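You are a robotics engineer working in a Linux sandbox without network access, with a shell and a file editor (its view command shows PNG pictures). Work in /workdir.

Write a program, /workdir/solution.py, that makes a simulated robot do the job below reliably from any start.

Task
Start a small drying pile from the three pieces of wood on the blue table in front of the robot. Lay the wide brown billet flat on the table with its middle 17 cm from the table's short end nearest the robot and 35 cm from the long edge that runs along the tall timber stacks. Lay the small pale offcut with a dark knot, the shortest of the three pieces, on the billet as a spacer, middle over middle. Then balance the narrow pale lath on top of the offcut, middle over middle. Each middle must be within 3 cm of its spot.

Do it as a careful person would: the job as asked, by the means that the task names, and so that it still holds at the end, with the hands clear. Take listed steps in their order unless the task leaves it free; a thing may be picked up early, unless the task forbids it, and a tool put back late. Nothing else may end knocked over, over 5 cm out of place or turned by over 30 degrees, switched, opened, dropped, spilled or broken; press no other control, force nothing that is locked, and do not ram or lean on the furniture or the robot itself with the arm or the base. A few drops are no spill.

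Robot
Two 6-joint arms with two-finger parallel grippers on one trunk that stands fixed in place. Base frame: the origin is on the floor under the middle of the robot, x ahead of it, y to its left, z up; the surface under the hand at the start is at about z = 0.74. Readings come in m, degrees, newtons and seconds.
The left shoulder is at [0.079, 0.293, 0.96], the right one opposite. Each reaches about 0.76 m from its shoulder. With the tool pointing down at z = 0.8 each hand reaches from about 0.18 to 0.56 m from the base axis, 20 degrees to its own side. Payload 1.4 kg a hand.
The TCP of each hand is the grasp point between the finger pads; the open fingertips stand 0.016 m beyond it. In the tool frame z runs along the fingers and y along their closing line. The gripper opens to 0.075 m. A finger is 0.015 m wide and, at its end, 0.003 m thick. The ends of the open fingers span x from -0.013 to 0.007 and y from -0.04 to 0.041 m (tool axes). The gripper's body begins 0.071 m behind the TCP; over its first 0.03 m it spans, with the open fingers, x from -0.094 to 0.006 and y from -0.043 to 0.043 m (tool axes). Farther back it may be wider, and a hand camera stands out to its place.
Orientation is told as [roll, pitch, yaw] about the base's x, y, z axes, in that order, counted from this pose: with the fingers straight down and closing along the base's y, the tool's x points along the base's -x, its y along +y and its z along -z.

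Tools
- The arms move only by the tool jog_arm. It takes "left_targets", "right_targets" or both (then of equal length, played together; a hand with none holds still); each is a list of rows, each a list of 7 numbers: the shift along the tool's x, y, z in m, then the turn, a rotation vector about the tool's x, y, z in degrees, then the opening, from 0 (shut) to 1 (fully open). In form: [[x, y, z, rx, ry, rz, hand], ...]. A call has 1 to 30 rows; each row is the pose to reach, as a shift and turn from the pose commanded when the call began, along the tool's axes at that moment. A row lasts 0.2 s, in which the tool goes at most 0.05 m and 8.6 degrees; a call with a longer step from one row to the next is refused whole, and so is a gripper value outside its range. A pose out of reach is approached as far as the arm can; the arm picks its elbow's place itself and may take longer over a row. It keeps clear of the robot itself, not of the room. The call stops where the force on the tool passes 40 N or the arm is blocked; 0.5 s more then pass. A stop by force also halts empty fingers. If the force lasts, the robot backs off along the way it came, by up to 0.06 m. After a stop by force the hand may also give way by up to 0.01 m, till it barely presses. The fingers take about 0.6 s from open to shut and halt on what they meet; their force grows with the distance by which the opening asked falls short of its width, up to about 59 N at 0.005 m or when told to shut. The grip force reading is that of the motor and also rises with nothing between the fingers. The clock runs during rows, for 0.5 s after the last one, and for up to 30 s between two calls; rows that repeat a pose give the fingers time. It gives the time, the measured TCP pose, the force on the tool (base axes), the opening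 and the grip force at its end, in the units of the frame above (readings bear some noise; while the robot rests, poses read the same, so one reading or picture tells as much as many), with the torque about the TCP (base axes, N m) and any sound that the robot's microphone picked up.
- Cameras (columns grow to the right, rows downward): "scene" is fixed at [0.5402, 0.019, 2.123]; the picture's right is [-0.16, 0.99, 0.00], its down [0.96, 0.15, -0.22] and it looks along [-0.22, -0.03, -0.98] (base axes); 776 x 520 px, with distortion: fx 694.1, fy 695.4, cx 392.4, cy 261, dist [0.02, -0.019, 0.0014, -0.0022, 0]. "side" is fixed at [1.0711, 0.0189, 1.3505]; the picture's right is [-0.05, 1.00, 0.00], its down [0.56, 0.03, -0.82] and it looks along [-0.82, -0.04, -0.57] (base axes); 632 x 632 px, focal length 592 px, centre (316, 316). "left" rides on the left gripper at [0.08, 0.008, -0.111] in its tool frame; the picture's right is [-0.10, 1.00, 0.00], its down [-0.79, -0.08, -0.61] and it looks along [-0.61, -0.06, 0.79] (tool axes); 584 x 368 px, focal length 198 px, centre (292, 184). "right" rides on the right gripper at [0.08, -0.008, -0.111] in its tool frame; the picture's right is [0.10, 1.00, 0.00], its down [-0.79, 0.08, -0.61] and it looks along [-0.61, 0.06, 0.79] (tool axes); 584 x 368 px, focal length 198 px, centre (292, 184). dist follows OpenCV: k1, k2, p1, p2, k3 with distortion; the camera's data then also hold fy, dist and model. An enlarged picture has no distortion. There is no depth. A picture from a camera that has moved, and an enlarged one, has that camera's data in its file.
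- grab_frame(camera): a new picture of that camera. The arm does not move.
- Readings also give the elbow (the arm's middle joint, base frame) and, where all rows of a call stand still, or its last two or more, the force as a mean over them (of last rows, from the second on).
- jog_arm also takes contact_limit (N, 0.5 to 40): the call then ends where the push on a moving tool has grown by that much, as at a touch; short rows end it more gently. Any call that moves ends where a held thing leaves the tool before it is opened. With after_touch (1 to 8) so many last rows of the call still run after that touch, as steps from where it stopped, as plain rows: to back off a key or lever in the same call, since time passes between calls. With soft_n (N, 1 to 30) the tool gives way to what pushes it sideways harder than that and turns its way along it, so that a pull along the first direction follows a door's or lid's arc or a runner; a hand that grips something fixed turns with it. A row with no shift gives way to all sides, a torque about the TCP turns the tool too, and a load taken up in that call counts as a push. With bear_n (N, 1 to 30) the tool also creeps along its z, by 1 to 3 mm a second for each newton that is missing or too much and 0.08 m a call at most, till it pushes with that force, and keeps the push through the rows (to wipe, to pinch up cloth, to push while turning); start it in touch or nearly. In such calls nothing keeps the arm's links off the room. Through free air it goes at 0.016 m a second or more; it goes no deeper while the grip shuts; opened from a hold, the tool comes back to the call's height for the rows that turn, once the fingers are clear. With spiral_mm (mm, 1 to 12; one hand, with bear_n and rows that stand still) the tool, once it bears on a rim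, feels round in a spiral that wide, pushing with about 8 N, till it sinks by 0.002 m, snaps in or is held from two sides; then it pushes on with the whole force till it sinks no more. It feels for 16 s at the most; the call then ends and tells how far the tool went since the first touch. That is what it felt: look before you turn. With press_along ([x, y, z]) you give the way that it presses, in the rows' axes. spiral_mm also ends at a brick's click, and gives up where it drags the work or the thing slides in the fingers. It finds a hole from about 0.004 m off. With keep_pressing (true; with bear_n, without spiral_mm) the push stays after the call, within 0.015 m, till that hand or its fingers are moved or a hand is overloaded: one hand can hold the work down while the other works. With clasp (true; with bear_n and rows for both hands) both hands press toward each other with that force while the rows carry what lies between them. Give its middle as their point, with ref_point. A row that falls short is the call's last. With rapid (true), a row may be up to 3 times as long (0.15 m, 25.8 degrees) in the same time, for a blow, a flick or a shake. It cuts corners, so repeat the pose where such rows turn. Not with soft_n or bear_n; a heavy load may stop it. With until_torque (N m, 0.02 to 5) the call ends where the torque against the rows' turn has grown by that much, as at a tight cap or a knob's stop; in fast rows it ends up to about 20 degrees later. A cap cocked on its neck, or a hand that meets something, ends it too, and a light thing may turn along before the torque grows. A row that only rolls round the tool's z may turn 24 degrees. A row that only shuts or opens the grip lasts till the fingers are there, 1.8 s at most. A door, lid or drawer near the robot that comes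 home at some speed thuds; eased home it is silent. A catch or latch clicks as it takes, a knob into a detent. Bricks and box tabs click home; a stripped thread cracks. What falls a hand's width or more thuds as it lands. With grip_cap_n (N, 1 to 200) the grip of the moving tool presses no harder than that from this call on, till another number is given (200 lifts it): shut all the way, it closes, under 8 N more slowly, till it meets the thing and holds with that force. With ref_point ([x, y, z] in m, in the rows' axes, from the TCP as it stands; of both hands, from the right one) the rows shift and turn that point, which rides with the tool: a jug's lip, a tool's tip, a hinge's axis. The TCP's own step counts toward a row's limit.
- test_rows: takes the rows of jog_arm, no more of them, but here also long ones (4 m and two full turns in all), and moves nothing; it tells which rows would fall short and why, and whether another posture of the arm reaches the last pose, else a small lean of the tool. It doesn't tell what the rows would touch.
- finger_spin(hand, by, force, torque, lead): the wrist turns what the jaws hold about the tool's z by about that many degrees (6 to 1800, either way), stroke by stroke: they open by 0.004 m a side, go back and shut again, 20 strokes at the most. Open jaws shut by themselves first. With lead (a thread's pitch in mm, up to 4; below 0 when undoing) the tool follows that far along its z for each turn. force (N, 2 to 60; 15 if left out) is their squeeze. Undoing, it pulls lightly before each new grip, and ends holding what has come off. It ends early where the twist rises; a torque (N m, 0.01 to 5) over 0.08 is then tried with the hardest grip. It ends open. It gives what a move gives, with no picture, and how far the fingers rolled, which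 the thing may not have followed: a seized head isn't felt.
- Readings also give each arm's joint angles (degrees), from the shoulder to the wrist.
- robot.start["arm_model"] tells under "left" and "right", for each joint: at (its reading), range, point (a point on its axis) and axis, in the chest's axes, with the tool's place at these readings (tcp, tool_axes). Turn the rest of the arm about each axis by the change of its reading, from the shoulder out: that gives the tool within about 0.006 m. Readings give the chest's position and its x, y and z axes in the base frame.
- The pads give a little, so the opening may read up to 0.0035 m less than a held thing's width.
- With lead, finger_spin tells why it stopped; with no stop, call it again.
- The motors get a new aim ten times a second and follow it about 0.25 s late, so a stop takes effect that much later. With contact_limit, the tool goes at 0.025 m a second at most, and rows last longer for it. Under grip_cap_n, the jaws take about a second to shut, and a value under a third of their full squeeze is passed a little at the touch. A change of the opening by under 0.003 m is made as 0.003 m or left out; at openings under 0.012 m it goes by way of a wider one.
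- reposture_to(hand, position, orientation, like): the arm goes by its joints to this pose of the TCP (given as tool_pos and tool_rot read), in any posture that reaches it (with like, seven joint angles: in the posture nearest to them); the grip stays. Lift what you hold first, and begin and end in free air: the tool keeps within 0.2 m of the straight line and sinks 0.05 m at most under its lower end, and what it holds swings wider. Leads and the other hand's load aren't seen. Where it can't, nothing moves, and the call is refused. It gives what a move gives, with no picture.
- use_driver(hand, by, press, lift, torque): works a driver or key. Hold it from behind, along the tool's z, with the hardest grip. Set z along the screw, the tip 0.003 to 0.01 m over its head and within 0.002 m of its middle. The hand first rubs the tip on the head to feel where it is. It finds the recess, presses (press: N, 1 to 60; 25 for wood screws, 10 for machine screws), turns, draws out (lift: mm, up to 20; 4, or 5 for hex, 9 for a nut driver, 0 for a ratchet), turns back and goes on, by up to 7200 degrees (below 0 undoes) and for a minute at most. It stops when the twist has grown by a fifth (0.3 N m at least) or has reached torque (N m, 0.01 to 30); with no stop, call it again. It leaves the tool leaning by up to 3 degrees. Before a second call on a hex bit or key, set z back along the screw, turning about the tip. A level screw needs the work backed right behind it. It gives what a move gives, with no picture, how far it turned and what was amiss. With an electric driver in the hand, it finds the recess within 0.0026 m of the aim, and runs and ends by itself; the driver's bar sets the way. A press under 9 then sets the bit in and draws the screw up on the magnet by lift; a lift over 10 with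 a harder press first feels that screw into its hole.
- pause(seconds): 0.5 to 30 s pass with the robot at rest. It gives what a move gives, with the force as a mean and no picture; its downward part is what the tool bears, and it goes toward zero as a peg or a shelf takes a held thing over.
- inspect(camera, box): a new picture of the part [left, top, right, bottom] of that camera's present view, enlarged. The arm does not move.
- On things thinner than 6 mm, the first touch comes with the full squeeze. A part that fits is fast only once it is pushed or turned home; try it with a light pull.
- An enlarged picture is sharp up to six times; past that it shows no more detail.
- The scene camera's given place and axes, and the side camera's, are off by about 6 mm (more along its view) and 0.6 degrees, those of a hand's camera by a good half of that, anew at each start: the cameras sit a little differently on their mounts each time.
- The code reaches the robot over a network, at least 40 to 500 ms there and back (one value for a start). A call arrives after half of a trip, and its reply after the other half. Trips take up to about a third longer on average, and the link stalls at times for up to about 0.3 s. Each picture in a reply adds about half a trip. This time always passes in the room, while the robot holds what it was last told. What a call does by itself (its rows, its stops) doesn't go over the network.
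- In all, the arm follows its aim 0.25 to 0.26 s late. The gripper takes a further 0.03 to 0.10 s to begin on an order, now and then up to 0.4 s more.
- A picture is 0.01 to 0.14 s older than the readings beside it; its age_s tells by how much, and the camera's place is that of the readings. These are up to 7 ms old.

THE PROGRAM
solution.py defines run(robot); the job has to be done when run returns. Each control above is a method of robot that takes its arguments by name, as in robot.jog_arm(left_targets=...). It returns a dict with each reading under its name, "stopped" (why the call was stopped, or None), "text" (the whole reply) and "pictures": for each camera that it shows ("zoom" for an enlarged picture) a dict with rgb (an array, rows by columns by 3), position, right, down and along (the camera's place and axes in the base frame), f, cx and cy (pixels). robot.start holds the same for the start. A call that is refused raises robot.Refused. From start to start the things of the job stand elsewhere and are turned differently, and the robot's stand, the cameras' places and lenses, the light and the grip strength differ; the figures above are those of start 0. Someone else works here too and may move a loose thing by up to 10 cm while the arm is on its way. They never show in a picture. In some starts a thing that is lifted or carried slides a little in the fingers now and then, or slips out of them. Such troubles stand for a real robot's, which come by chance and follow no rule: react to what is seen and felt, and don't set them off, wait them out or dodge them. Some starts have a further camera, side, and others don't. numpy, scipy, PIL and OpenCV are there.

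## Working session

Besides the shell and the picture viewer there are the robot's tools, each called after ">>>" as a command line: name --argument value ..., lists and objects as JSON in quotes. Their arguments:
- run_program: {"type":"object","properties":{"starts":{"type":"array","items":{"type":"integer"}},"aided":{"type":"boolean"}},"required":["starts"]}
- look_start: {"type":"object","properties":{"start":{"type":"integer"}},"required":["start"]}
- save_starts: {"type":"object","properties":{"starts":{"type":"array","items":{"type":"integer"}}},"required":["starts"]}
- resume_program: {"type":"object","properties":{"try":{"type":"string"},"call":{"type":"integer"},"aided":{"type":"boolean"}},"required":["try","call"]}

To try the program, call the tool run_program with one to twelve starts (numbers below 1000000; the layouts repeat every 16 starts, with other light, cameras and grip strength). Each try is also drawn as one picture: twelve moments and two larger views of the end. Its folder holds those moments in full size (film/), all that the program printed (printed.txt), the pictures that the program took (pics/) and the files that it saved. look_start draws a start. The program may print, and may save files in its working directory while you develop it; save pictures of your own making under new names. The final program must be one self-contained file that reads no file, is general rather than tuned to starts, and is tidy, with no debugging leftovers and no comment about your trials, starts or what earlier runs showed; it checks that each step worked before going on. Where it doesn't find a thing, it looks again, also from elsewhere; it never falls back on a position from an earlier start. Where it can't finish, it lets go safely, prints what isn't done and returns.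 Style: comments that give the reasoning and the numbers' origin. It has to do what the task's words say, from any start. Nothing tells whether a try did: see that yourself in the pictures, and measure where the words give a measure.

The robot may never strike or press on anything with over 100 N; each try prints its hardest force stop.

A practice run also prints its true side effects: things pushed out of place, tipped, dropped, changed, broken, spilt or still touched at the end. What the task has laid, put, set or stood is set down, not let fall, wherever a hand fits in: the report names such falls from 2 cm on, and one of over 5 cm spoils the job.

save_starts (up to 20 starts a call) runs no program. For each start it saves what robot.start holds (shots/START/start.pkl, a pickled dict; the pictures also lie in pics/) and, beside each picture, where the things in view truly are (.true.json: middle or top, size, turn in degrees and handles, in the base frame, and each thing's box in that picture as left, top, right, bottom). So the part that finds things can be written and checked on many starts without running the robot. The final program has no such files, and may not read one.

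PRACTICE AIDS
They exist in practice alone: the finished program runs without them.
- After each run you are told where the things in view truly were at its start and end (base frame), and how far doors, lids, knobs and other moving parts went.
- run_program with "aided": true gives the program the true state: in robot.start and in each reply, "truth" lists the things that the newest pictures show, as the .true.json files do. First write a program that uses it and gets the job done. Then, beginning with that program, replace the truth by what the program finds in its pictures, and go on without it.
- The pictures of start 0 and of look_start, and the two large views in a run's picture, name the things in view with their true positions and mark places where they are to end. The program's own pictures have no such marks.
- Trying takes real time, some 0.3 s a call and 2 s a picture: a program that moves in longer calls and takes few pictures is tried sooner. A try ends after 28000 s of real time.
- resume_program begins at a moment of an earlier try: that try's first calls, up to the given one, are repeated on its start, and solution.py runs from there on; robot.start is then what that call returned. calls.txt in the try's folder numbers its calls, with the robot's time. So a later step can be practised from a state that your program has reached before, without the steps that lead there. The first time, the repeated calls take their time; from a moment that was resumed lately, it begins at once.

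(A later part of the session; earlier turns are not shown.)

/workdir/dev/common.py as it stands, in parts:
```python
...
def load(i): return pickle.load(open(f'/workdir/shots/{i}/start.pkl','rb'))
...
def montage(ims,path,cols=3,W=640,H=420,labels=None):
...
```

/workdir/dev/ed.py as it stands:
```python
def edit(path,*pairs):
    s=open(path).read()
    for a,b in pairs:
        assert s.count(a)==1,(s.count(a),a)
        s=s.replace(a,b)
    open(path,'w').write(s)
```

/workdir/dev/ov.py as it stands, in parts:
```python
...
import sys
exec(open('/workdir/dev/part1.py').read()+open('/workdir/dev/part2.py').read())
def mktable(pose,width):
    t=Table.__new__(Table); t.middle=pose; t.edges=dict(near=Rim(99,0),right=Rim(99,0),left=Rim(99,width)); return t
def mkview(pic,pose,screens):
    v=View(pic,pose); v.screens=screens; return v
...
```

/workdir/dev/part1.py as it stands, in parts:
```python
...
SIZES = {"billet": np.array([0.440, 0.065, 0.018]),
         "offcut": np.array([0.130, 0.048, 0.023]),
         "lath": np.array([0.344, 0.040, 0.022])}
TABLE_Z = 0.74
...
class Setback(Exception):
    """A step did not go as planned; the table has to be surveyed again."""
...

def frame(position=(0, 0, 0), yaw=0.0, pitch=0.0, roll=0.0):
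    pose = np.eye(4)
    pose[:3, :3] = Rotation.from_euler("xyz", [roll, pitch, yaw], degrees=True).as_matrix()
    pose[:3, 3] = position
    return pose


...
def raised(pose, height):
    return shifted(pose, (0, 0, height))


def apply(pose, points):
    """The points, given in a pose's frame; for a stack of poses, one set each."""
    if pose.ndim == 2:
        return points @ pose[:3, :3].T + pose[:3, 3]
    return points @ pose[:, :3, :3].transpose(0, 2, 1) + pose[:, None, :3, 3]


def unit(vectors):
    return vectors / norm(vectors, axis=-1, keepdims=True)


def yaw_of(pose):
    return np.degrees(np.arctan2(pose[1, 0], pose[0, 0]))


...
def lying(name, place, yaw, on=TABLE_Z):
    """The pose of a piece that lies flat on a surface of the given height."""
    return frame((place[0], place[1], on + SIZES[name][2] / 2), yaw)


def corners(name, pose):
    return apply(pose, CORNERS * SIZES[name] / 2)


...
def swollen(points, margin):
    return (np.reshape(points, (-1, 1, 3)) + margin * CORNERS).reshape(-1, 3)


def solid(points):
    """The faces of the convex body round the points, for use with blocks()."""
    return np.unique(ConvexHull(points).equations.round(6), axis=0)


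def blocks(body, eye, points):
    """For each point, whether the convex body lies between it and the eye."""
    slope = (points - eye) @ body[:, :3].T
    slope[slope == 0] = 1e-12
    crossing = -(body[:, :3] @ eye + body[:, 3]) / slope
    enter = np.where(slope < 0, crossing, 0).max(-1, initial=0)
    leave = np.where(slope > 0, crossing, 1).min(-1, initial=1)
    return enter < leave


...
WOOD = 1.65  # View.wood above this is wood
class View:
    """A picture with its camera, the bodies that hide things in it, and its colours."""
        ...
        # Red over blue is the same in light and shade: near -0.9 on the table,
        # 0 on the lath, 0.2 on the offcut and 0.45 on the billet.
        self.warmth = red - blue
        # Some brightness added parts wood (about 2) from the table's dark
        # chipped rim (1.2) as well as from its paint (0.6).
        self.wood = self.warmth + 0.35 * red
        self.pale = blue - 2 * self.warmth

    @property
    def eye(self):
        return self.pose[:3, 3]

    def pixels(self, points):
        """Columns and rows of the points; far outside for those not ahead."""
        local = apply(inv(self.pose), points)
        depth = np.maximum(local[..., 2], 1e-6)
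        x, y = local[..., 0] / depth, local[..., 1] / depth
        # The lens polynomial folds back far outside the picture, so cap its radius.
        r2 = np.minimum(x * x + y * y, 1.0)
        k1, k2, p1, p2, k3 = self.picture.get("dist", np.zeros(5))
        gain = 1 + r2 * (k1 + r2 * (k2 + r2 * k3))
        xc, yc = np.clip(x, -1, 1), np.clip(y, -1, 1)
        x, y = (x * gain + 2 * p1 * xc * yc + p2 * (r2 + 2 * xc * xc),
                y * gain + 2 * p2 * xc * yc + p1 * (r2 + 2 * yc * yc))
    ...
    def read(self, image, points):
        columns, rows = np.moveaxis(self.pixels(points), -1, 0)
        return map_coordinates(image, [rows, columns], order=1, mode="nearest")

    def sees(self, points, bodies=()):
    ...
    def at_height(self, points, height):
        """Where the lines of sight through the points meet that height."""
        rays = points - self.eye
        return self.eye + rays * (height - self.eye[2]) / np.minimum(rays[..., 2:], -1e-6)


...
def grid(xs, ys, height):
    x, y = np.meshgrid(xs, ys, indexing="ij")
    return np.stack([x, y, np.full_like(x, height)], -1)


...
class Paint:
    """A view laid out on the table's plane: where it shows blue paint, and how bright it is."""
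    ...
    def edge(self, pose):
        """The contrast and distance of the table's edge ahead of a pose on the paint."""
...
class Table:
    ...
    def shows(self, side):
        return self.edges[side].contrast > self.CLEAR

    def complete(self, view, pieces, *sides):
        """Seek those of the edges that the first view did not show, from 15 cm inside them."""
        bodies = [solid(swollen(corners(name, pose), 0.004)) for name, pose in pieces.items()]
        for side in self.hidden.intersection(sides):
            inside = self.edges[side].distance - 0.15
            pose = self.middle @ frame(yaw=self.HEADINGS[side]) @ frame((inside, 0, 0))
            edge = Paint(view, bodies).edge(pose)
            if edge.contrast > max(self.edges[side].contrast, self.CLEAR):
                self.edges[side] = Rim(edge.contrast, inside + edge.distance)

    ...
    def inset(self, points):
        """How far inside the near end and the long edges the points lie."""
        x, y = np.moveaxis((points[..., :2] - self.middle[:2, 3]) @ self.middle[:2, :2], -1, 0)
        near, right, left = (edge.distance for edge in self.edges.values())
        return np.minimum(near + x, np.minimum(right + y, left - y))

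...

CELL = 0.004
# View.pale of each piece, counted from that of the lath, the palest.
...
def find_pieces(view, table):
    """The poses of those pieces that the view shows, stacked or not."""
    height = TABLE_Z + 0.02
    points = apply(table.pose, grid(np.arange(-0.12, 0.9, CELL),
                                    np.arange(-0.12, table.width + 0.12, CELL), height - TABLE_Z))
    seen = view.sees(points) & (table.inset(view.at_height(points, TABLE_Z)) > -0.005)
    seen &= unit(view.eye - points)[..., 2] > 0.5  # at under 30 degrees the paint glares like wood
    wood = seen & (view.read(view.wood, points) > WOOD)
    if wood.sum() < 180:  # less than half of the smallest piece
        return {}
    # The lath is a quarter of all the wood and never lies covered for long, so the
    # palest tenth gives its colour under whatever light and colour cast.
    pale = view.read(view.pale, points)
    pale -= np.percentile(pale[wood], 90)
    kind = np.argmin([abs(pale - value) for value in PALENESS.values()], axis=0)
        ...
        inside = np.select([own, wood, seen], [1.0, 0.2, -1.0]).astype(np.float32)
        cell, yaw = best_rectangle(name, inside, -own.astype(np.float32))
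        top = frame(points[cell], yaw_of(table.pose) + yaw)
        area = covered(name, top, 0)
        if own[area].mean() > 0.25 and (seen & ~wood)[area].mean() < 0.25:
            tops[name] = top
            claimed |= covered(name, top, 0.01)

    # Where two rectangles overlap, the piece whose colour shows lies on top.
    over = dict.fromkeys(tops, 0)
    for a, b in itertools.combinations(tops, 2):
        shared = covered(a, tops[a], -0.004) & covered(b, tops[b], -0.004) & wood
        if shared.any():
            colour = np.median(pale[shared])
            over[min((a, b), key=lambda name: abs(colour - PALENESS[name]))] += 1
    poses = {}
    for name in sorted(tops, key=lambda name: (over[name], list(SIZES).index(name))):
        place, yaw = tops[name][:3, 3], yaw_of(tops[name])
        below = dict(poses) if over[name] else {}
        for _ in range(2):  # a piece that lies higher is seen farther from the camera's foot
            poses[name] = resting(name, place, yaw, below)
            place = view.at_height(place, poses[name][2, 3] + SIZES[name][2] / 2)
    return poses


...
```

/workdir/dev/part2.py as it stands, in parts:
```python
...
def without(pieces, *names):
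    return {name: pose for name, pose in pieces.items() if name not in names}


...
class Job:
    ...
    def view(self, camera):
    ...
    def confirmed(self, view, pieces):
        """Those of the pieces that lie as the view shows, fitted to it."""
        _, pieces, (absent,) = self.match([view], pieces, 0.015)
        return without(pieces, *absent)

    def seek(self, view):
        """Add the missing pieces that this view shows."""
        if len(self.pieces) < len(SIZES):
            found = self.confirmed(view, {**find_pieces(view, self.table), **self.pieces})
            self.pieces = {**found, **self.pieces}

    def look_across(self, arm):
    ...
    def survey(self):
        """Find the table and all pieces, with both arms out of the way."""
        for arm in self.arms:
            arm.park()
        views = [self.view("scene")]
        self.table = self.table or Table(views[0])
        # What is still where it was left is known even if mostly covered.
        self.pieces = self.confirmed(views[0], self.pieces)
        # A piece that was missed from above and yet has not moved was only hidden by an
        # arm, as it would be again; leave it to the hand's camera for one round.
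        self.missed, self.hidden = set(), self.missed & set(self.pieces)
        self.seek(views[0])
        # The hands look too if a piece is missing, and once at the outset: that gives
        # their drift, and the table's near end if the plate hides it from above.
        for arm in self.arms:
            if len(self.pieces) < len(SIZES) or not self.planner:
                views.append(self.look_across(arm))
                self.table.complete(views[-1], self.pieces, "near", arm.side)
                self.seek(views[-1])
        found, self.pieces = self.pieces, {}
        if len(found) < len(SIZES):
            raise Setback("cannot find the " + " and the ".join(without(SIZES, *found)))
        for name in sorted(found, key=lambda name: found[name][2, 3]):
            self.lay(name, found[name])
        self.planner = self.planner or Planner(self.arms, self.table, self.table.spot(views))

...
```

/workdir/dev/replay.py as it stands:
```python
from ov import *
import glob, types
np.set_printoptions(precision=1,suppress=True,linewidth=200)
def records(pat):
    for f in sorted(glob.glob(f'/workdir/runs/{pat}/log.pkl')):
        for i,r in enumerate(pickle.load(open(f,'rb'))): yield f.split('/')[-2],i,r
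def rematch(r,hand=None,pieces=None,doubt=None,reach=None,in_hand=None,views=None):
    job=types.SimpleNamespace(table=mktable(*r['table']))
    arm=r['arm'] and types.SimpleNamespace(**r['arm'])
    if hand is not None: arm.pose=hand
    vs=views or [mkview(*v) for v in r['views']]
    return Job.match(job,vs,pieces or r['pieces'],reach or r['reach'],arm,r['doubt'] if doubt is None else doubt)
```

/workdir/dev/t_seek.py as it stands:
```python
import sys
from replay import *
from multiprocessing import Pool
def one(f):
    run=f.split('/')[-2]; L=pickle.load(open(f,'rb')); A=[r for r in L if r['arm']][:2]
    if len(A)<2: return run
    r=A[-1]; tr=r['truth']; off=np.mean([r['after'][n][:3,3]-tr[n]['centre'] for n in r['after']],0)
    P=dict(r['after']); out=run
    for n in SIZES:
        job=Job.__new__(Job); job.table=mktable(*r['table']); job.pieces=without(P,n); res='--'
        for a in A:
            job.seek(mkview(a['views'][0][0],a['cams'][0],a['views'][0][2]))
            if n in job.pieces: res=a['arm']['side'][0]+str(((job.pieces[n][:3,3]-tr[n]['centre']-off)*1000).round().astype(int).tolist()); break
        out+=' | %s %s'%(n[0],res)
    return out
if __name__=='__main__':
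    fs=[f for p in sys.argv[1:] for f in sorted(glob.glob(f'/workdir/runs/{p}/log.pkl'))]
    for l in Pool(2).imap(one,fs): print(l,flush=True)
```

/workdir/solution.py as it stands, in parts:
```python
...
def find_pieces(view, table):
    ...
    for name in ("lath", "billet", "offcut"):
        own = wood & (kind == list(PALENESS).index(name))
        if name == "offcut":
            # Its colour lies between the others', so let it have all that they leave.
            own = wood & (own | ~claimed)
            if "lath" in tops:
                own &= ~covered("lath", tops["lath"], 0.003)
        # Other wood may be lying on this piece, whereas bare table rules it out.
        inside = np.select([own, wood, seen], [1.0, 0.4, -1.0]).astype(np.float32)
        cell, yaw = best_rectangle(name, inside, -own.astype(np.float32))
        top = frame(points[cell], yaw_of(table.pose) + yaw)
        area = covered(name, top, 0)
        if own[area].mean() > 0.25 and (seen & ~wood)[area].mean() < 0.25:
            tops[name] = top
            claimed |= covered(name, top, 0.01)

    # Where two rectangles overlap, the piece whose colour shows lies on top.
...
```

View /workdir/pics/o.png

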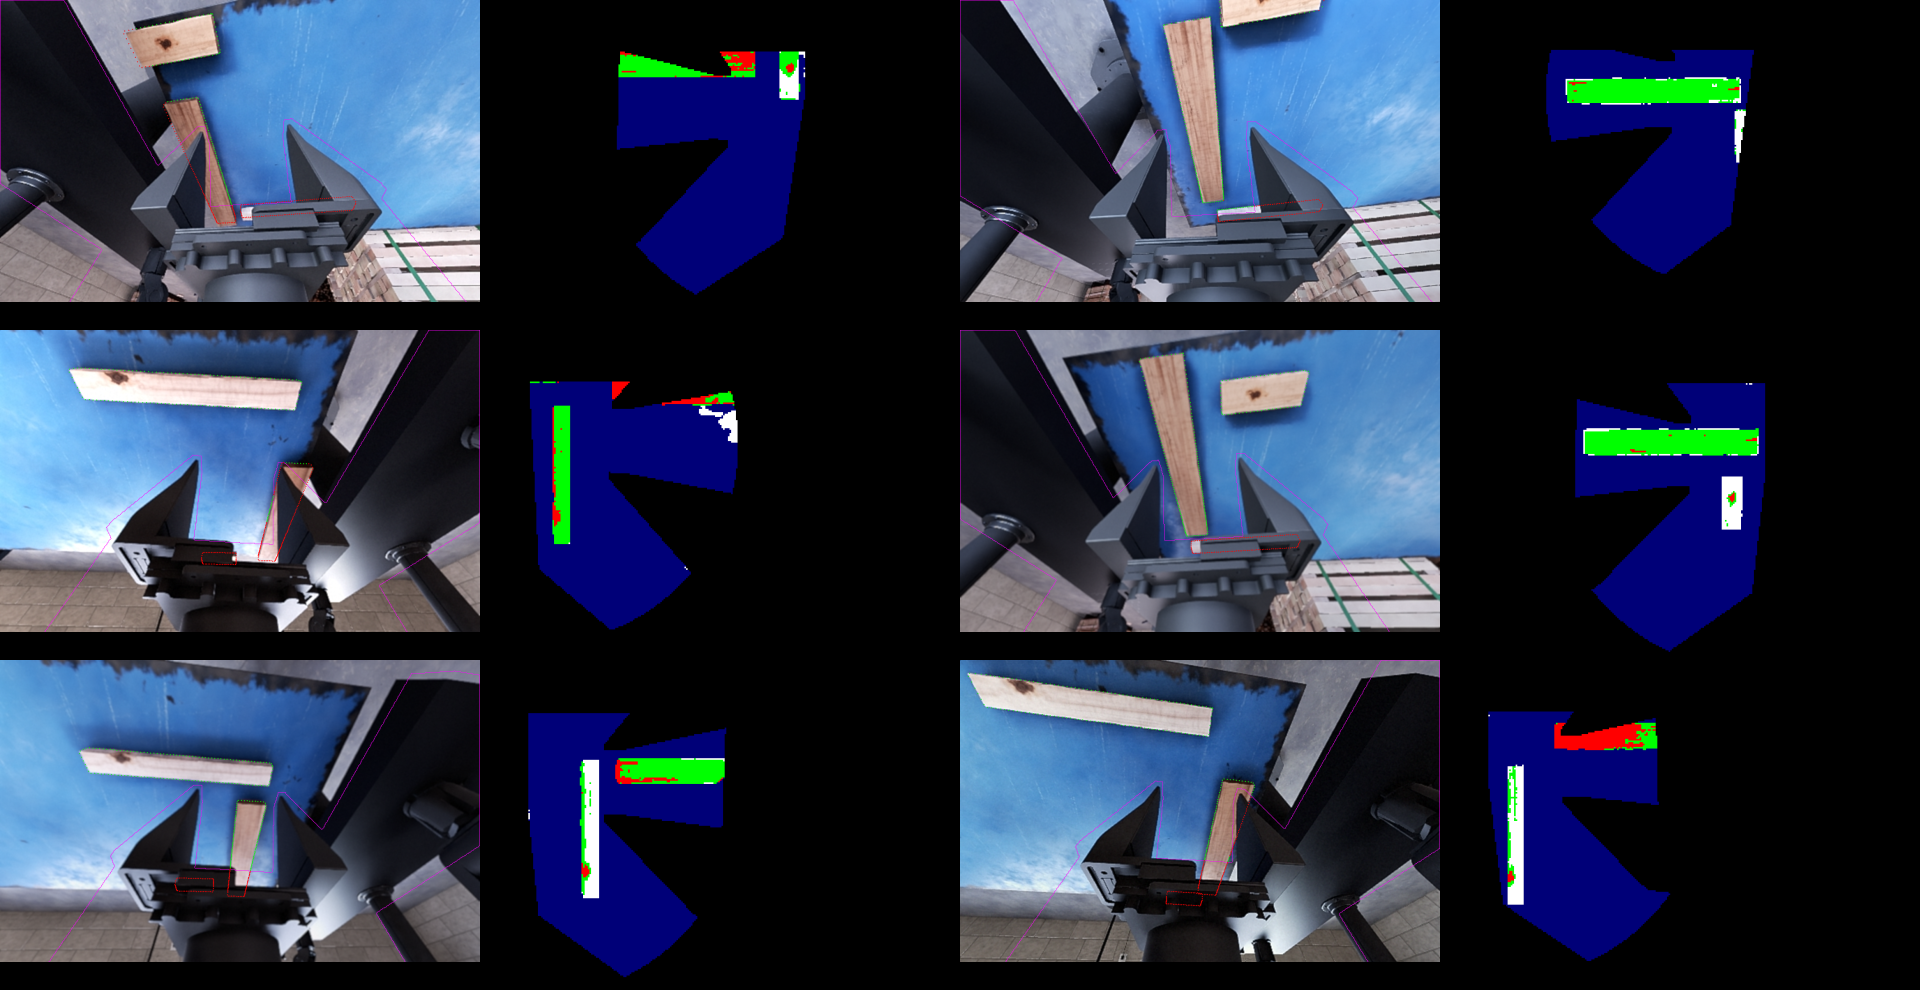

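```bash
cd /workdir/dev; export OMP_NUM_THREADS=1 OPENBLAS_NUM_THREADS=1 MALLOC_TRIM_THRESHOLD_=1000000000 MALLOC_MMAP_THRESHOLD_=1000000000; cp part1.py part1_v24.py; cp part2.py part2_v24.py; python3 - <<'E'
s=open('part1.py').read()
a=s.index('CELL = 0.004'); b=s.index('    # Where two rectangles overlap')
new='''class Wood:
    """A view laid out at the height of the pieces' tops: where it shows wood."""

    CELL = 0.004

    def __init__(self, view, table, bodies=()):
        xs, ys = (np.arange(-0.12, end + 0.12, self.CELL) for end in (0.8, table.width))
        self.points, self.yaw = apply(table.pose, grid(xs, ys, 0.02)), yaw_of(table.pose)
        self.seen = view.sees(self.points, bodies)
        self.seen &= table.inset(view.at_height(self.points, TABLE_Z)) > -0.005
        self.any = self.seen & (view.read(view.wood, self.points) > WOOD)
        self.claimed = np.zeros_like(self.any)

    def covered(self, name, top, grow):
        return (abs(apply(inv(top), self.points))[..., :2] < SIZES[name][:2] / 2 + grow).all(-1)

    def locate(self, name, own):
        """A piece's top, if it covers a quarter own cells and under a quarter bare table."""
        # Other wood may be lying on this piece, whereas bare table rules it out.  More
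        # of its own wood right round the rectangle speaks against it too.
        inside = np.select([own, self.any, self.seen], [1.0, 0.2, -1.0]).astype(np.float32)
        around = -own.astype(np.float32)
        length, width = SIZES[name][:2] / 2
        reach = int(length / self.CELL) + 8
        x, y = np.mgrid[-reach:reach + 1, -reach:reach + 1] * self.CELL

        def match(yaw):
            cos, sin = np.cos(np.radians(yaw)), np.sin(np.radians(yaw))
            outside = np.maximum(abs(cos * x + sin * y) - length, abs(cos * y - sin * x) - width)
            body = np.clip(0.5 - outside / self.CELL, 0, 1)
            ring = np.clip(2 - abs(outside - 0.007) / self.CELL, 0, 1)
            score = sum(fftconvolve(image, (kernel / kernel.sum()).astype(np.float32), "same")
                        for image, kernel in ((inside, body), (around, ring)))
            return score.max(), np.unravel_index(score.argmax(), score.shape), yaw

        coarse = max(match(yaw) for yaw in range(0, 180, 5))[2]
        _, cell, yaw = max(match(coarse + turn) for turn in range(-3, 4))
        top = frame(self.points[cell], self.yaw + yaw)
        area = self.covered(name, top, 0)
        if own[area].mean() < 0.25 or (self.seen & ~self.any)[area].mean() > 0.25:
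            return {}
        self.claimed |= self.covered(name, top, 0.01)
        return {name: top}


def find_by_shape(view, table, known):
    """The poses of further pieces, longest first, in the wood that the known ones leave."""
    wood, tops = Wood(view, table, bodies_of(known)), {}
    steep = unit(view.eye - wood.points)[..., 2] > 0.64  # under 40 degrees paint glares like wood
    for name in ("billet", "lath", "offcut"):
        if name not in known:
            tops.update(wood.locate(name, wood.any & steep & ~wood.claimed))
    return {name: lying(name, top[:2, 3], yaw_of(top)) for name, top in tops.items()}


# View.pale of each piece, counted from that of the lath, the palest.
PALENESS = {"billet": -1.45, "offcut": -0.5, "lath": 0.0}


def find_by_colour(view, table):
    """The poses of those pieces that a view of the whole table shows, stacked or not."""
    wood = Wood(view, table)
    if wood.any.sum() < 180:  # less than half of the smallest piece
        return {}
    # The lath is a quarter of all the wood and never lies covered for long, so the
    # palest tenth gives its colour under whatever light and colour cast.
    pale = view.read(view.pale, wood.points)
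    pale -= np.percentile(pale[wood.any], 90)
    nearest = np.argmin([abs(pale - value) for value in PALENESS.values()], axis=0)
    own = {name: wood.any & (nearest == index) for index, name in enumerate(PALENESS)}
    tops = {**wood.locate("lath", own["lath"]), **wood.locate("billet", own["billet"])}
    # The offcut's colour lies between the others', so let it have all that they leave.
    own["offcut"] |= wood.any & ~wood.claimed
    if "lath" in tops:
        own["offcut"] &= ~wood.covered("lath", tops["lath"], 0.003)
    tops.update(wood.locate("offcut", own["offcut"]))

'''
s=s[:a]+new+s[b:]
open('part1.py','w').write(s)
from ed import edit
edit('part1.py',
('''        shared = covered(a, tops[a], -0.004) & covered(b, tops[b], -0.004) & wood
''','''        shared = wood.covered(a, tops[a], -0.004) & wood.covered(b, tops[b], -0.004) & wood.any
'''),
('''        bodies = [solid(swollen(corners(name, pose), 0.004)) for name, pose in pieces.items()]
''',''),
('Paint(view, bodies).edge(pose)','Paint(view, bodies_of(pieces)).edge(pose)'),
('''def blocks(body, eye, points):''','''def bodies_of(pieces):
    """The pieces as solids, with 4 mm round them for the error of their poses."""
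    return [solid(swollen(corners(name, pose), 0.004)) for name, pose in pieces.items()]


def blocks(body, eye, points):'''))
edit('part2.py',
('''    def seek(self, view):
        """Add the missing pieces that this view shows."""
        if len(self.pieces) < len(SIZES):
            found = self.confirmed(view, {**find_pieces(view, self.table), **self.pieces})
            self.pieces = {**found, **self.pieces}
''','''    @property
    def missing(self):
        return [name for name in SIZES if name not in self.pieces]

    def admit(self, view, found):
        """Add those missing pieces among the found ones whose outlines the view shows."""
        self.pieces = {**self.confirmed(view, {**found, **self.pieces}), **self.pieces}
'''),
('''        self.seek(views[0])
''','''        if self.missing:
            self.admit(views[0], find_by_colour(views[0], self.table))
'''),
('''            if len(self.pieces) < len(SIZES) or not self.planner:
''','''            if self.missing or not self.planner:
'''),
('''                self.seek(views[-1])
        found, self.pieces = self.pieces, {}
        if len(found) < len(SIZES):
            raise Setback("cannot find the " + " and the ".join(without(SIZES, *found)))
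''','''            if self.missing:
                self.admit(views[-1], find_by_shape(views[-1], self.table, self.pieces))
        missing, found, self.pieces = self.missing, self.pieces, {}
        if missing:
            raise Setback("cannot find the " + " and the ".join(missing))
'''))
edit('t_seek.py',("            job.seek(mkview(a['views'][0][0],a['cams'][0],a['views'][0][2]))\n","            v=mkview(a['views'][0][0],a['cams'][0],a['views'][0][2]); job.admit(v,find_by_shape(v,job.table,job.pieces))\n"))
E
time python3 t_seek.py '024*' '021*' '020*'; cat t_final.py
```

```text
024_start17008 | b l[0, -1, 0] | o l[0, 0, 0] | l r[0, 1, 0]
024_start17009 | b l[0, 1, 0] | o l[-1, 1, 0] | l r[0, -1, 0]
024_start17010 | b l[1, 0, 0] | o l[-3, 0, 0] | l r[4, 2, 0]
024_start17011 | b l[-1, 0, 0] | o l[0, -1, 0] | l r[2, 0, 0]
024_start17012 | b l[1, -1, 0] | o l[2, -2, 0] | l r[-1, 2, 0]
024_start17013 | b l[-1, 1, 0] | o l[-1, 1, 0] | l r[0, -1, 0]
024_start17014 | b l[1, 0, 0] | o r[231, -580, 0] | l r[1, 1, 0]
024_start17015 | b l[0, 0, 0] | o l[1, -1, 0] | l r[0, -1, 0]
024_start17016 | b l[0, 1, 0] | o l[1, 1, 0] | l r[-3, -2, 0]
024_start17017 | b l[1, 2, 0] | o l[1, 0, 0] | l r[-1, 0, 0]
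024_start17018 | b l[0, -1, 0] | o l[0, 0, 0] | l r[0, 2, 0]
024_start17019 | b l[-2, 76, 0] | o l[-2, 0, 0] | l r[2, -4, 0]
021_start16005 | b l[-1, -1, 0] | o l[-5, 0, 0] | l r[5, 1, 0]
021_start16006 | b l[-2, 1, 0] | o l[5, 0, 0] | l r[-3, -3, 0]
021_start16007 | b l[-1, -1, 0] | o l[-1, -1, 0] | l r[3, 0, 0]
021_start16008 | b l[0, 0, 0] | o l[1, 0, 0] | l r[3, -1, 0]
021_start16010 | b l[0, -1, 0] | o l[-3, 0, 0] | l r[2, 2, 0]
021_start16011 | b l[0, 18, 0] | o l[1, -1, 0] | l r[0, -1, 0]
021_start16012 | b l[0, 0, 0] | o l[0, -1, 0] | l r[1, 0, 0]
021_start16013 | b l[0, 2, 0] | o l[1, 0, 0] | l r[-1, 1, 0]
021_start16017 | b l[0, 0, 0] | o l[-2, 0, 0] | l r[1, -1, 0]
021_start16025 | b l[1, 3, 0] | o l[2, 1, 0] | l r[-1, 1, 0]
021_start16049 | b l[0, 0, 0] | o l[0, 0, 0] | l r[0, 0, 0]
021_start16057 | b l[1, 1, 0] | o l[2, 2, 0] | l r[-2, -1, 0]
020_start14001 | b l[0, 1, 0] | o l[-2, 0, 0] | l r[0, -2, 0]
020_start14009 | b r[0, 1, 0] | o l[1, 0, 0] | l r[0, 0, 0]
020_start16000 | b -- | o l[2, 0, 0] | l r[-3, 1, 0]
020_start16001 | b l[1, 3, 0] | o l[1, 0, 0] | l r[-1, -1, 0]
020_start16002 | b l[0, 12, 0] | o l[-2, 2, 0] | l r[2, -1, 0]
020_start16003 | b r[0, 0, 0] | o l[1, 4, 0] | l r[-1, 0, 0]
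020_start16004 | b l[-1, 0, 0] | o l[-4, 2, 0] | l r[3, -2, 0]
020_start16009 | b r[1, -2, 0] | o l[-4, 1, 0] | l r[9, 2, 0]
020_start16017 | b l[0, 1, 0] | o l[-1, 1, 0] | l r[1, -1, 0]
020_start16025 | b r[1, 1, 0] | o l[1, 0, 0] | l r[-3, 0, 0]
020_start16033 | b l[-1, 0, 0] | o l[-3, 2, 0] | l r[4, -1, 0]
020_start16041 | b r[-1, -1, 0] | o l[0, 2, 0] | l --
from replay import *
import re
for f in sorted(glob.glob(f'/workdir/runs/{sys.argv[1]}/log.pkl')):
    r=pickle.load(open(f,'rb'))[-1]; P=r['after']; T={n:np.array(t['centre']) for n,t in r['truth'].items()}; tb=mktable(*r['table'])
    s=(tb.pose@frame((.17,.35,0)))[:3,3]
    print(f.split('/')[-2],'seen b',(P['billet'][:3,3]-s)[:2]*1000,'o',(P['offcut']-P['billet'])[:2,3]*1000,'l',(P['lath']-P['offcut'])[:2,3]*1000,
      '| true o',(T['offcut']-T['billet'])[:2]*1000,'l',(T['lath']-T['offcut'])[:2]*1000)
real	0m54.361s
user	1m39.766s
sys	0m1.335s
```

```bash
cd /workdir/dev; export OMP_NUM_THREADS=1 OPENBLAS_NUM_THREADS=1 MALLOC_TRIM_THRESHOLD_=1000000000 MALLOC_MMAP_THRESHOLD_=1000000000; python3 - <<'E'
from ed import edit
edit('part1.py',
('''    def locate(self, name, own):
        """A piece's top, if it covers a quarter own cells and under a quarter bare table."""
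''','''    def locate(self, name, own, least=0.25):
        """A piece's top, if that share of it is own cells and under a quarter is bare table."""
'''),
('if own[area].mean() < 0.25 or','if own[area].mean() < least or'),
('''            tops.update(wood.locate(name, wood.any & steep & ~wood.claimed))
''','''            # Half has to show, which the next smaller piece cannot fill.
            tops.update(wood.locate(name, wood.any & steep & ~wood.claimed, least=0.5))
'''))
E
python3 t_seek.py '024*' | grep -v 'b l.[-0-9]*, [-0-9], 0. | o l.[-0-9]*, [-0-9]*, 0. | l r'
cat > t_col.py <<'E'
import sys
from replay import *
from multiprocessing import Pool
old={}; exec(open('part1_v24.py').read().replace('[1.0, 0.2, -1.0]','[1.0, 0.4, -1.0]').replace("    seen &= unit(view.eye - points)[..., 2] > 0.5","#"),old)
def one(f):
    run=f.split('/')[-2]; L=pickle.load(open(f,'rb')); out=[]; last=None
    for i,r in enumerate(L):
        if r['arm'] or r['views'][0][0]['position'][2]<1.6 or 'dist' not in r['views'][0][0] or not r['truth']: continue
        pic=r['views'][0][0]
        if last is not None and np.array_equal(last,pic['rgb']): continue
        last=pic['rgb']; v=mkview(*r['views'][0]); tb=mktable(*r['table']); tr=r['truth']
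        P=find_by_colour(v,tb)
        if not P: out.append('#%d none'%i); continue
        off=np.median([P[n][:3,3]-tr[n]['centre'] for n in P],0)*(1,1,0)
        e={n:(P[n][:3,3]-tr[n]['centre']-off)*1000 for n in P}
        if len(P)<3 or max(abs(x).max() for x in e.values())>10:
            Q=old['find_pieces'](v,tb)
            out.append('#%d new %s old %s'%(i,{n[0]:x.round().astype(int).tolist() for n,x in e.items()},{n[0]:((Q[n][:3,3]-tr[n]['centre']-off)*1000).round().astype(int).tolist() for n in Q}))
        else: out.append('.')
    return run+' '+' '.join(out)
if __name__=='__main__':
    fs=[f for p in sys.argv[1:] for f in sorted(glob.glob(f'/workdir/runs/{p}/log.pkl'))]
    for l in Pool(2).imap(one,fs): print(l,flush=True)
E
time python3 t_col.py '024*' '016*' '019*' '021*'
```

```text
024_start17008 | b -- | o l[0, 0, 0] | l r[0, 1, 0]
024_start17010 | b -- | o l[-3, 0, 0] | l r[4, 2, 0]
024_start17011 | b -- | o l[0, -1, 0] | l r[2, 0, 0]
024_start17012 | b l[1, -1, 0] | o -- | l r[-1, 2, 0]
024_start17014 | b -- | o l[1, 0, 0] | l r[1, 1, 0]
024_start17015 | b -- | o l[1, -1, 0] | l r[0, -1, 0]
024_start17016 | b l[0, 1, 0] | o l[1, 1, 0] | l --
024_start17017 | b -- | o l[1, 0, 0] | l r[-1, 0, 0]
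024_start17018 | b l[0, -1, 0] | o l[0, 0, 0] | l r[0, 2, 0]
024_start17019 | b l[-2, 76, 0] | o l[-2, 0, 0] | l r[2, -4, 0]
024_start17008 . . . . . .
024_start17009 . . . #20 new {'o': [-4, 0, -18], 'l': [0, 2, 0], 'b': [11, -1, 23]} old {'o': [-4, 0, -18], 'l': [0, 2, 0], 'b': [11, 3, 23]} .
024_start17010 . . . . .
024_start17011 . . . . #28 new {'o': [-7, 2, -18], 'l': [0, 0, 0], 'b': [10, -2, 23]} old {'o': [-7, 2, -18], 'l': [0, 0, 0], 'b': [10, -2, 23]} #30 new {'o': [-7, 2, -18], 'l': [0, 0, 0], 'b': [10, -2, 23]} old {'o': [-7, 2, -19], 'l': [0, 0, 0], 'b': [10, -2, 23]} #38 new {'b': [6, -1, 0], 'l': [-6, 1, -23]} old {'b': [6, -1, 0], 'l': [-6, 1, -23]}
024_start17012 . . #12 new {'b': [3, 0, 0], 'o': [0, -12, 0], 'l': [-3, 1, 0]} old {'b': [3, -4, 0], 'o': [0, -12, 0], 'l': [-3, 1, 0]} . .
024_start17013 . . #17 new {'o': [-2, -5, -19], 'l': [0, 2, 0], 'b': [8, 0, 23]} old {'o': [-2, -5, -19], 'l': [0, 2, 0], 'b': [8, 0, 23]} #19 new {'o': [-6, -5, -19], 'l': [0, 2, 0], 'b': [4, 0, 23]} old {'o': [-6, -5, -19], 'l': [0, 2, 0], 'b': [4, 0, 23]} .
024_start17014 . . .
024_start17015 . . . #20 new {'o': [-4, 0, -19], 'l': [0, 0, 0], 'b': [4, -3, 23]} old {'o': [-4, 0, -19], 'l': [0, 0, 0], 'b': [4, -3, 23]} .
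024_start17016 . . . #20 new {'o': [-2, 1, -19], 'l': [0, 0, 0], 'b': [6, -2, 23]} old {'o': [-2, 1, -19], 'l': [0, 0, 0], 'b': [6, -2, 23]} #28 new {'o': [-1, 3, -19], 'l': [0, -1, 0], 'b': [7, 0, 23]} old {'o': [-1, 3, -19], 'l': [0, -1, 0], 'b': [7, 0, 23]} .
024_start17017 . . . . . #27 new {'o': [-2, -4, -19], 'l': [0, 2, 0], 'b': [0, 0, 23]} old {'o': [-2, -4, -19], 'l': [0, 2, 0], 'b': [0, 0, 23]} .
024_start17018 #0 new {'b': [0, 0, 0], 'o': [1, -1, 0], 'l': [-1, 11, 0]} old {'b': [0, 0, 0], 'o': [1, -1, 0], 'l': [-1, 11, 0]} . . #20 new {'o': [0, -12, -18], 'l': [0, 2, 0], 'b': [1, 0, 23]} old {'o': [0, -12, -18], 'l': [0, 2, 0], 'b': [1, 0, 23]} .
024_start17019 . . . #20 new {'o': [0, 4, -19], 'l': [3, 0, 0], 'b': [-2, -2, 23]} old {'o': [0, 4, -19], 'l': [3, 0, 0], 'b': [-2, -2, 23]} .
016_start14000 . . . . . .
016_start14001 . #16 new {'o': [4, -8, -19], 'l': [0, 0, 0], 'b': [-2, 2, 23]} old {'o': [4, -8, -19], 'l': [0, 0, 0], 'b': [-2, 2, 23]} #21 new {'o': [3, -4, -19], 'l': [0, 0, 0], 'b': [-2, 3, 23]} old {'o': [3, -4, -19], 'l': [0, 0, 0], 'b': [-2, 3, 23]} .
016_start14002 . . . . .
016_start14003 . . . . #27 new {'o': [0, -1, -18], 'l': [0, 1, 0], 'b': [2, 0, 23]} old {'o': [0, -1, -18], 'l': [0, 1, 0], 'b': [2, 0, 23]} #34 new {'b': [0, 1, 0], 'l': [0, -1, -23]} old {'b': [0, 1, 0], 'l': [0, -1, -23]}
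016_start14004 . . . . .
016_start14005 . . #16 new {'o': [-7, 2, -19], 'l': [0, 0, 0], 'b': [3, -1, 23]} old {'o': [-7, 2, -19], 'l': [0, 0, 0], 'b': [3, -1, 23]} . .
016_start14006 . . #16 new {'o': [-7, 0, -19], 'l': [0, 1, 0], 'b': [6, -5, 23]} old {'o': [-7, 0, -19], 'l': [0, 1, 0], 'b': [6, -5, 23]} #21 new {'o': [-7, 1, -19], 'l': [0, 0, 0], 'b': [6, -4, 23]} old {'o': [-7, 1, -19], 'l': [0, 0, 0], 'b': [6, -4, 23]} #30 new {'o': [-4, 0, -19], 'l': [0, 1, 0], 'b': [8, -5, 23]} old {'o': [-4, 0, -19], 'l': [0, 1, 0], 'b': [8, -5, 23]} .
016_start14007 . . . #21 new {'o': [-3, -5, -19], 'l': [0, 2, 0], 'b': [5, 0, 23]} old {'o': [-3, -5, -19], 'l': [0, 2, 0], 'b': [5, 0, 23]} .
016_start14008 . . . #22 new {'o': [0, 2, -19], 'l': [-1, 0, 0], 'b': [4, -8, 23]} old {'o': [0, 2, -19], 'l': [-1, 0, 0], 'b': [4, -8, 23]} #30 new {'o': [-1, 8, -19], 'l': [0, 0, 0], 'b': [3, -3, 23]} old {'o': [-1, 8, -19], 'l': [0, 0, 0], 'b': [3, -3, 23]} .
016_start14009 . . . . . . . #45 new {'o': [-1, 0, -19], 'l': [0, 1, 0], 'b': [1, -4, 23]} old {'o': [-1, 0, -19], 'l': [0, 1, 0], 'b': [1, -4, 23]} #53 new {'o': [-1, 4, -19], 'l': [0, 0, 0], 'b': [1, 0, 23]} old {'o': [-1, 4, -19], 'l': [0, 0, 0], 'b': [1, 0, 23]} .
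019_start13003 . . . #21 new {'o': [0, 0, -19], 'l': [-2, 2, 0], 'b': [2, -4, 23]} old {'o': [0, 0, -19], 'l': [-2, 2, 0], 'b': [2, -4, 23]} .
019_start14001 . . #17 new {'o': [3, -7, -18], 'l': [0, 0, 0], 'b': [-1, 2, 23]} old {'o': [3, -7, -18], 'l': [4, 0, 0], 'b': [-1, 2, 23]} .
019_start14009 . . . . #28 new {'o': [-1, 0, -19], 'l': [0, 3, 0], 'b': [3, -2, 23]} old {'o': [-1, 0, -19], 'l': [0, 3, 0], 'b': [3, -2, 23]} #31 new {'o': [0, 0, -19], 'l': [-2, 0, 0], 'b': [4, -2, 23]} old {'o': [0, 0, -19], 'l': [-2, 0, 0], 'b': [4, -2, 23]} .
019_start15000 . . #17 new {'o': [-10, 1, -19], 'l': [0, 0, 0], 'b': [10, -2, 23]} old {'o': [-10, -3, -19], 'l': [0, 0, 0], 'b': [10, -2, 23]} #25 new {'o': [-9, 3, -19], 'l': [0, 0, 0], 'b': [11, 0, 23]} old {'o': [-9, 3, -19], 'l': [0, 0, 0], 'b': [11, 0, 23]} .
019_start15001 . #6 new {'b': [2, 0, 0], 'o': [0, 0, 0], 'l': [0, 12, 0]} old {'b': [2, 4, 0], 'o': [0, 0, 0], 'l': [0, 12, 0]} . #21 new {'o': [0, 0, -19], 'l': [-1, 2, 0], 'b': [3, -9, 23]} old {'o': [0, 0, -19], 'l': [-1, 2, 0], 'b': [3, -9, 23]} #24 new {'o': [0, 1, -19], 'l': [0, 0, 0], 'b': [3, -8, 23]} old {'o': [0, 1, -19], 'l': [0, 0, 0], 'b': [3, -8, 23]} .
019_start15002 . . #17 new {'o': [0, -6, -19], 'l': [-1, 2, 0], 'b': [6, 0, 23]} old {'o': [0, -6, -19], 'l': [-1, 2, 0], 'b': [6, 0, 23]} .
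019_start15003 #0 new {'b': [5, 0, 0], 'o': [-2, -12, 0], 'l': [0, 6, 0]} old {'b': [5, 0, 0], 'o': [-2, -12, 0], 'l': [0, 6, 0]} #10 new {'b': [4, 0, 0], 'o': [-2, -15, 0], 'l': [0, 3, 0]} old {'b': [4, 0, 0], 'o': [-2, -15, 0], 'l': [0, 3, 0]} #17 new {'o': [0, 0, -19], 'l': [0, 1, 0], 'b': [9, -7, 23]} old {'o': [0, 0, -19], 'l': [0, 1, 0], 'b': [9, -7, 23]} .
019_start15004 . . #17 new {'o': [-2, 4, -19], 'l': [0, 0, 0], 'b': [4, -11, 23]} old {'o': [-2, 4, -19], 'l': [0, 0, 0], 'b': [4, -11, 23]} .
021_start16005 .
021_start16006 .
021_start16007 .
021_start16008 .
021_start16010 .
021_start16011 .
021_start16012 .
021_start16013 .
021_start16017 .
021_start16025 .
021_start16049 .
021_start16057 .
real	2m58.957s
user	5m26.880s
sys	0m8.630s
```

```bash
cd /workdir/dev; export OMP_NUM_THREADS=1 OPENBLAS_NUM_THREADS=1; python3 - <<'E'
from replay import *
ims=[]
for run,i in (('024_start17009',20),('024_start17015',20),('016_start14001',16),('024_start17011',38)):
    r=pickle.load(open(f'/workdir/runs/{run}/log.pkl','rb'))[i]; v=mkview(*r['views'][0]); tb=mktable(*r['table']); P=r['after']
    w=Wood(v,tb); pale=v.read(v.pale,w.points); pale-=np.percentile(pale[w.any],90)
    top={n:frame(v.at_height(raised(p,SIZES[n][2]/2)[:3,3],0.76),yaw_of(p)) for n,p in P.items()}
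    sh=w.covered('billet',top['billet'],-.004)&w.covered('offcut',top['offcut'],-.004)&w.any
    np.set_printoptions(precision=2)
    print(run,np.percentile(pale[sh],[10,25,50,75,90]),'billet',np.percentile(pale[w.covered('billet',top['billet'],-.004)&~w.covered('offcut',top['offcut'],.004)&w.any],[10,50,75,90]),'offcut',np.percentile(pale[w.covered('offcut',top['offcut'],-.004)&~sh&w.any],[10,50,90]))
    c=v.pixels(P['billet'][:3,3]).astype(int); ims.append(v.picture['rgb'][max(c[1]-70,0):c[1]+70,max(c[0]-70,0):c[0]+70])
montage(ims,'/workdir/pics/o.png',cols=4,W=400,H=400)
E
```

```text
024_start17009 [-2.02 -1.3  -1.11 -1.03 -0.95] billet [-2.09 -1.64 -1.11 -0.94] offcut [-1.24 -1.02 -0.9 ]
024_start17015 [-2.03 -1.41 -1.17 -0.99 -0.86] billet [-2.55 -1.66 -1.37 -1.21] offcut [-1.33 -1.14 -0.86]
016_start14001 [-2.31 -1.53 -1.24 -1.13 -1.06] billet [-2.19 -1.7  -1.3  -1.13] offcut [-1.35 -1.12 -0.99]
024_start17011 [-2.07 -0.58 -0.22 -0.14 -0.06] billet [-2.76 -1.15 -0.11 -0.04] offcut [-1.53 -0.35 -0.02]
```

View /workdir/pics/o.png

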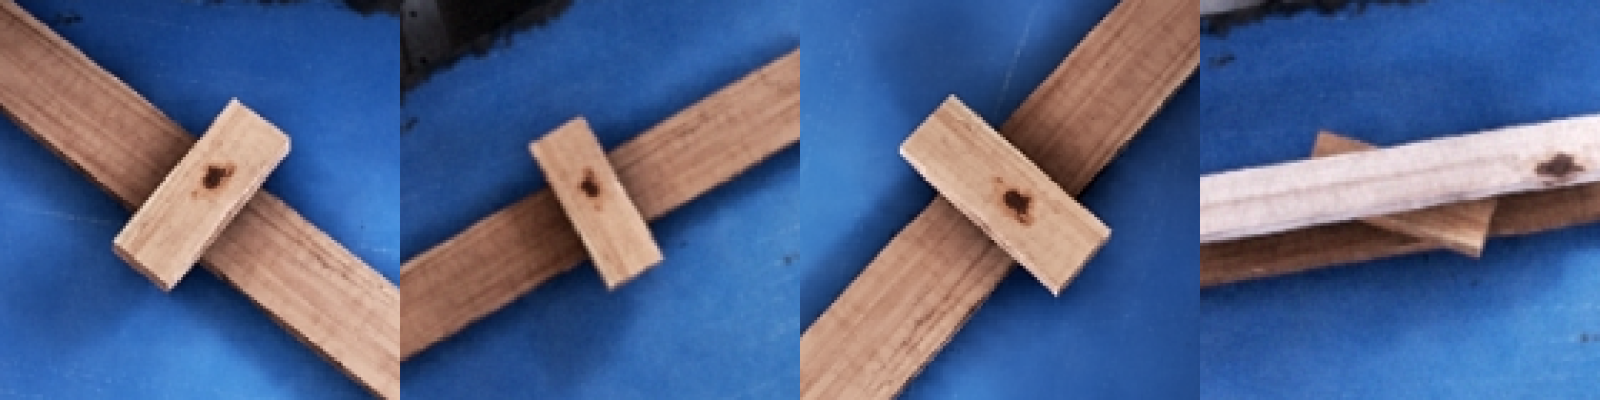

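```bash
cd /workdir/dev; export OMP_NUM_THREADS=1 OPENBLAS_NUM_THREADS=1 MALLOC_TRIM_THRESHOLD_=1000000000 MALLOC_MMAP_THRESHOLD_=1000000000; python3 - <<'E'
from ed import edit
edit('part1.py',
('''    # Where two rectangles overlap, the piece whose colour shows lies on top.
    over = dict.fromkeys(tops, 0)
    for a, b in itertools.combinations(tops, 2):
        shared = wood.covered(a, tops[a], -0.004) & wood.covered(b, tops[b], -0.004) & wood.any
        if shared.any():
            colour = np.median(pale[shared])
            over[min((a, b), key=lambda name: abs(colour - PALENESS[name]))] += 1
    poses = {}
    for name in sorted(tops, key=lambda name: (over[name], list(SIZES).index(name))):
''','''    # Where two pieces cross, the one on top has the same colour there as just beside
    # the crossing.  If there is no telling, take them to lie in the pile's order.
    over = {name: 0 for name in SIZES if name in tops}
    inner = {name: wood.covered(name, tops[name], -0.004) & wood.any for name in tops}
    alone = sum(wood.covered(name, tops[name], 0.004) for name in tops) == 1
    for pair in itertools.combinations(over, 2):
        shared = inner[pair[0]] & inner[pair[1]]
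        beside = {name: inner[name] & alone & wood.covered(other, tops[other], 0.04)
                  for name, other in (pair, pair[::-1])}
        if shared.any() and all(cells.any() for cells in beside.values()):
            colour = np.median(pale[shared])
            over[min(pair, key=lambda name: abs(np.median(pale[beside[name]]) - colour))] += 1
        elif shared.any():
            over[pair[1]] += 1
    poses = {}
    for name in sorted(over, key=over.get):
'''))
E
time python3 t_col.py '024*' '016*' '019*' | grep '#'
python3 - <<'E'
import re,glob,numpy as np
# a piece whose true place changes between two looks although no move of it was under way
n=0
for f in sorted(glob.glob('/workdir/runs/0*/trace.txt')):
    last={}; cur=None; n+=1
    for l in open(f):
        if l.startswith('=='): cur=l.split("'")[1][0] if "'" in l else None
        if l.startswith('look'):
            for m in re.finditer(r'\| (\w) \[([^\]]*)\] \[[^\]]*\] err \[([^\]]*)\]',l):
                p=np.array(m[2].split(),float)-np.array(m[3].split(),float)
                if m[1] in last and m[1]!=cur and np.linalg.norm(p-last[m[1]])>8: print(f.split('/')[-2],l.split()[0],m[1],cur,(p-last[m[1]]).round())
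                last[m[1]]=p
print(n)
E
```

```text
024_start17011 . . . . . . #38 new {'b': [6, -1, 0], 'l': [-6, 1, -23]} old {'b': [6, -1, 0], 'l': [-6, 1, -23]}
024_start17012 . . #12 new {'b': [3, 0, 0], 'o': [0, -12, 0], 'l': [-3, 1, 0]} old {'b': [3, -4, 0], 'o': [0, -12, 0], 'l': [-3, 1, 0]} . .
024_start17018 #0 new {'b': [0, 0, 0], 'o': [1, -1, 0], 'l': [-1, 11, 0]} old {'b': [0, 0, 0], 'o': [1, -1, 0], 'l': [-1, 11, 0]} . . . .
016_start14003 . . . . . #34 new {'b': [0, 1, 0], 'l': [0, -1, -23]} old {'b': [0, 1, 0], 'l': [0, -1, -23]}
019_start15001 . #6 new {'b': [2, 0, 0], 'o': [0, 0, 0], 'l': [0, 12, 0]} old {'b': [2, 4, 0], 'o': [0, 0, 0], 'l': [0, 12, 0]} . . . .
019_start15003 #0 new {'b': [5, 0, 0], 'o': [-2, -12, 0], 'l': [0, 6, 0]} old {'b': [5, 0, 0], 'o': [-2, -12, 0], 'l': [0, 6, 0]} #10 new {'b': [4, 0, 0], 'o': [-2, -15, 0], 'l': [0, 3, 0]} old {'b': [4, 0, 0], 'o': [-2, -15, 0], 'l': [0, 3, 0]} . .
016_start14001 look#21 o l [13. -7.  0.]
125
real	2m26.583s
user	4m28.441s
sys	0m8.740s
```

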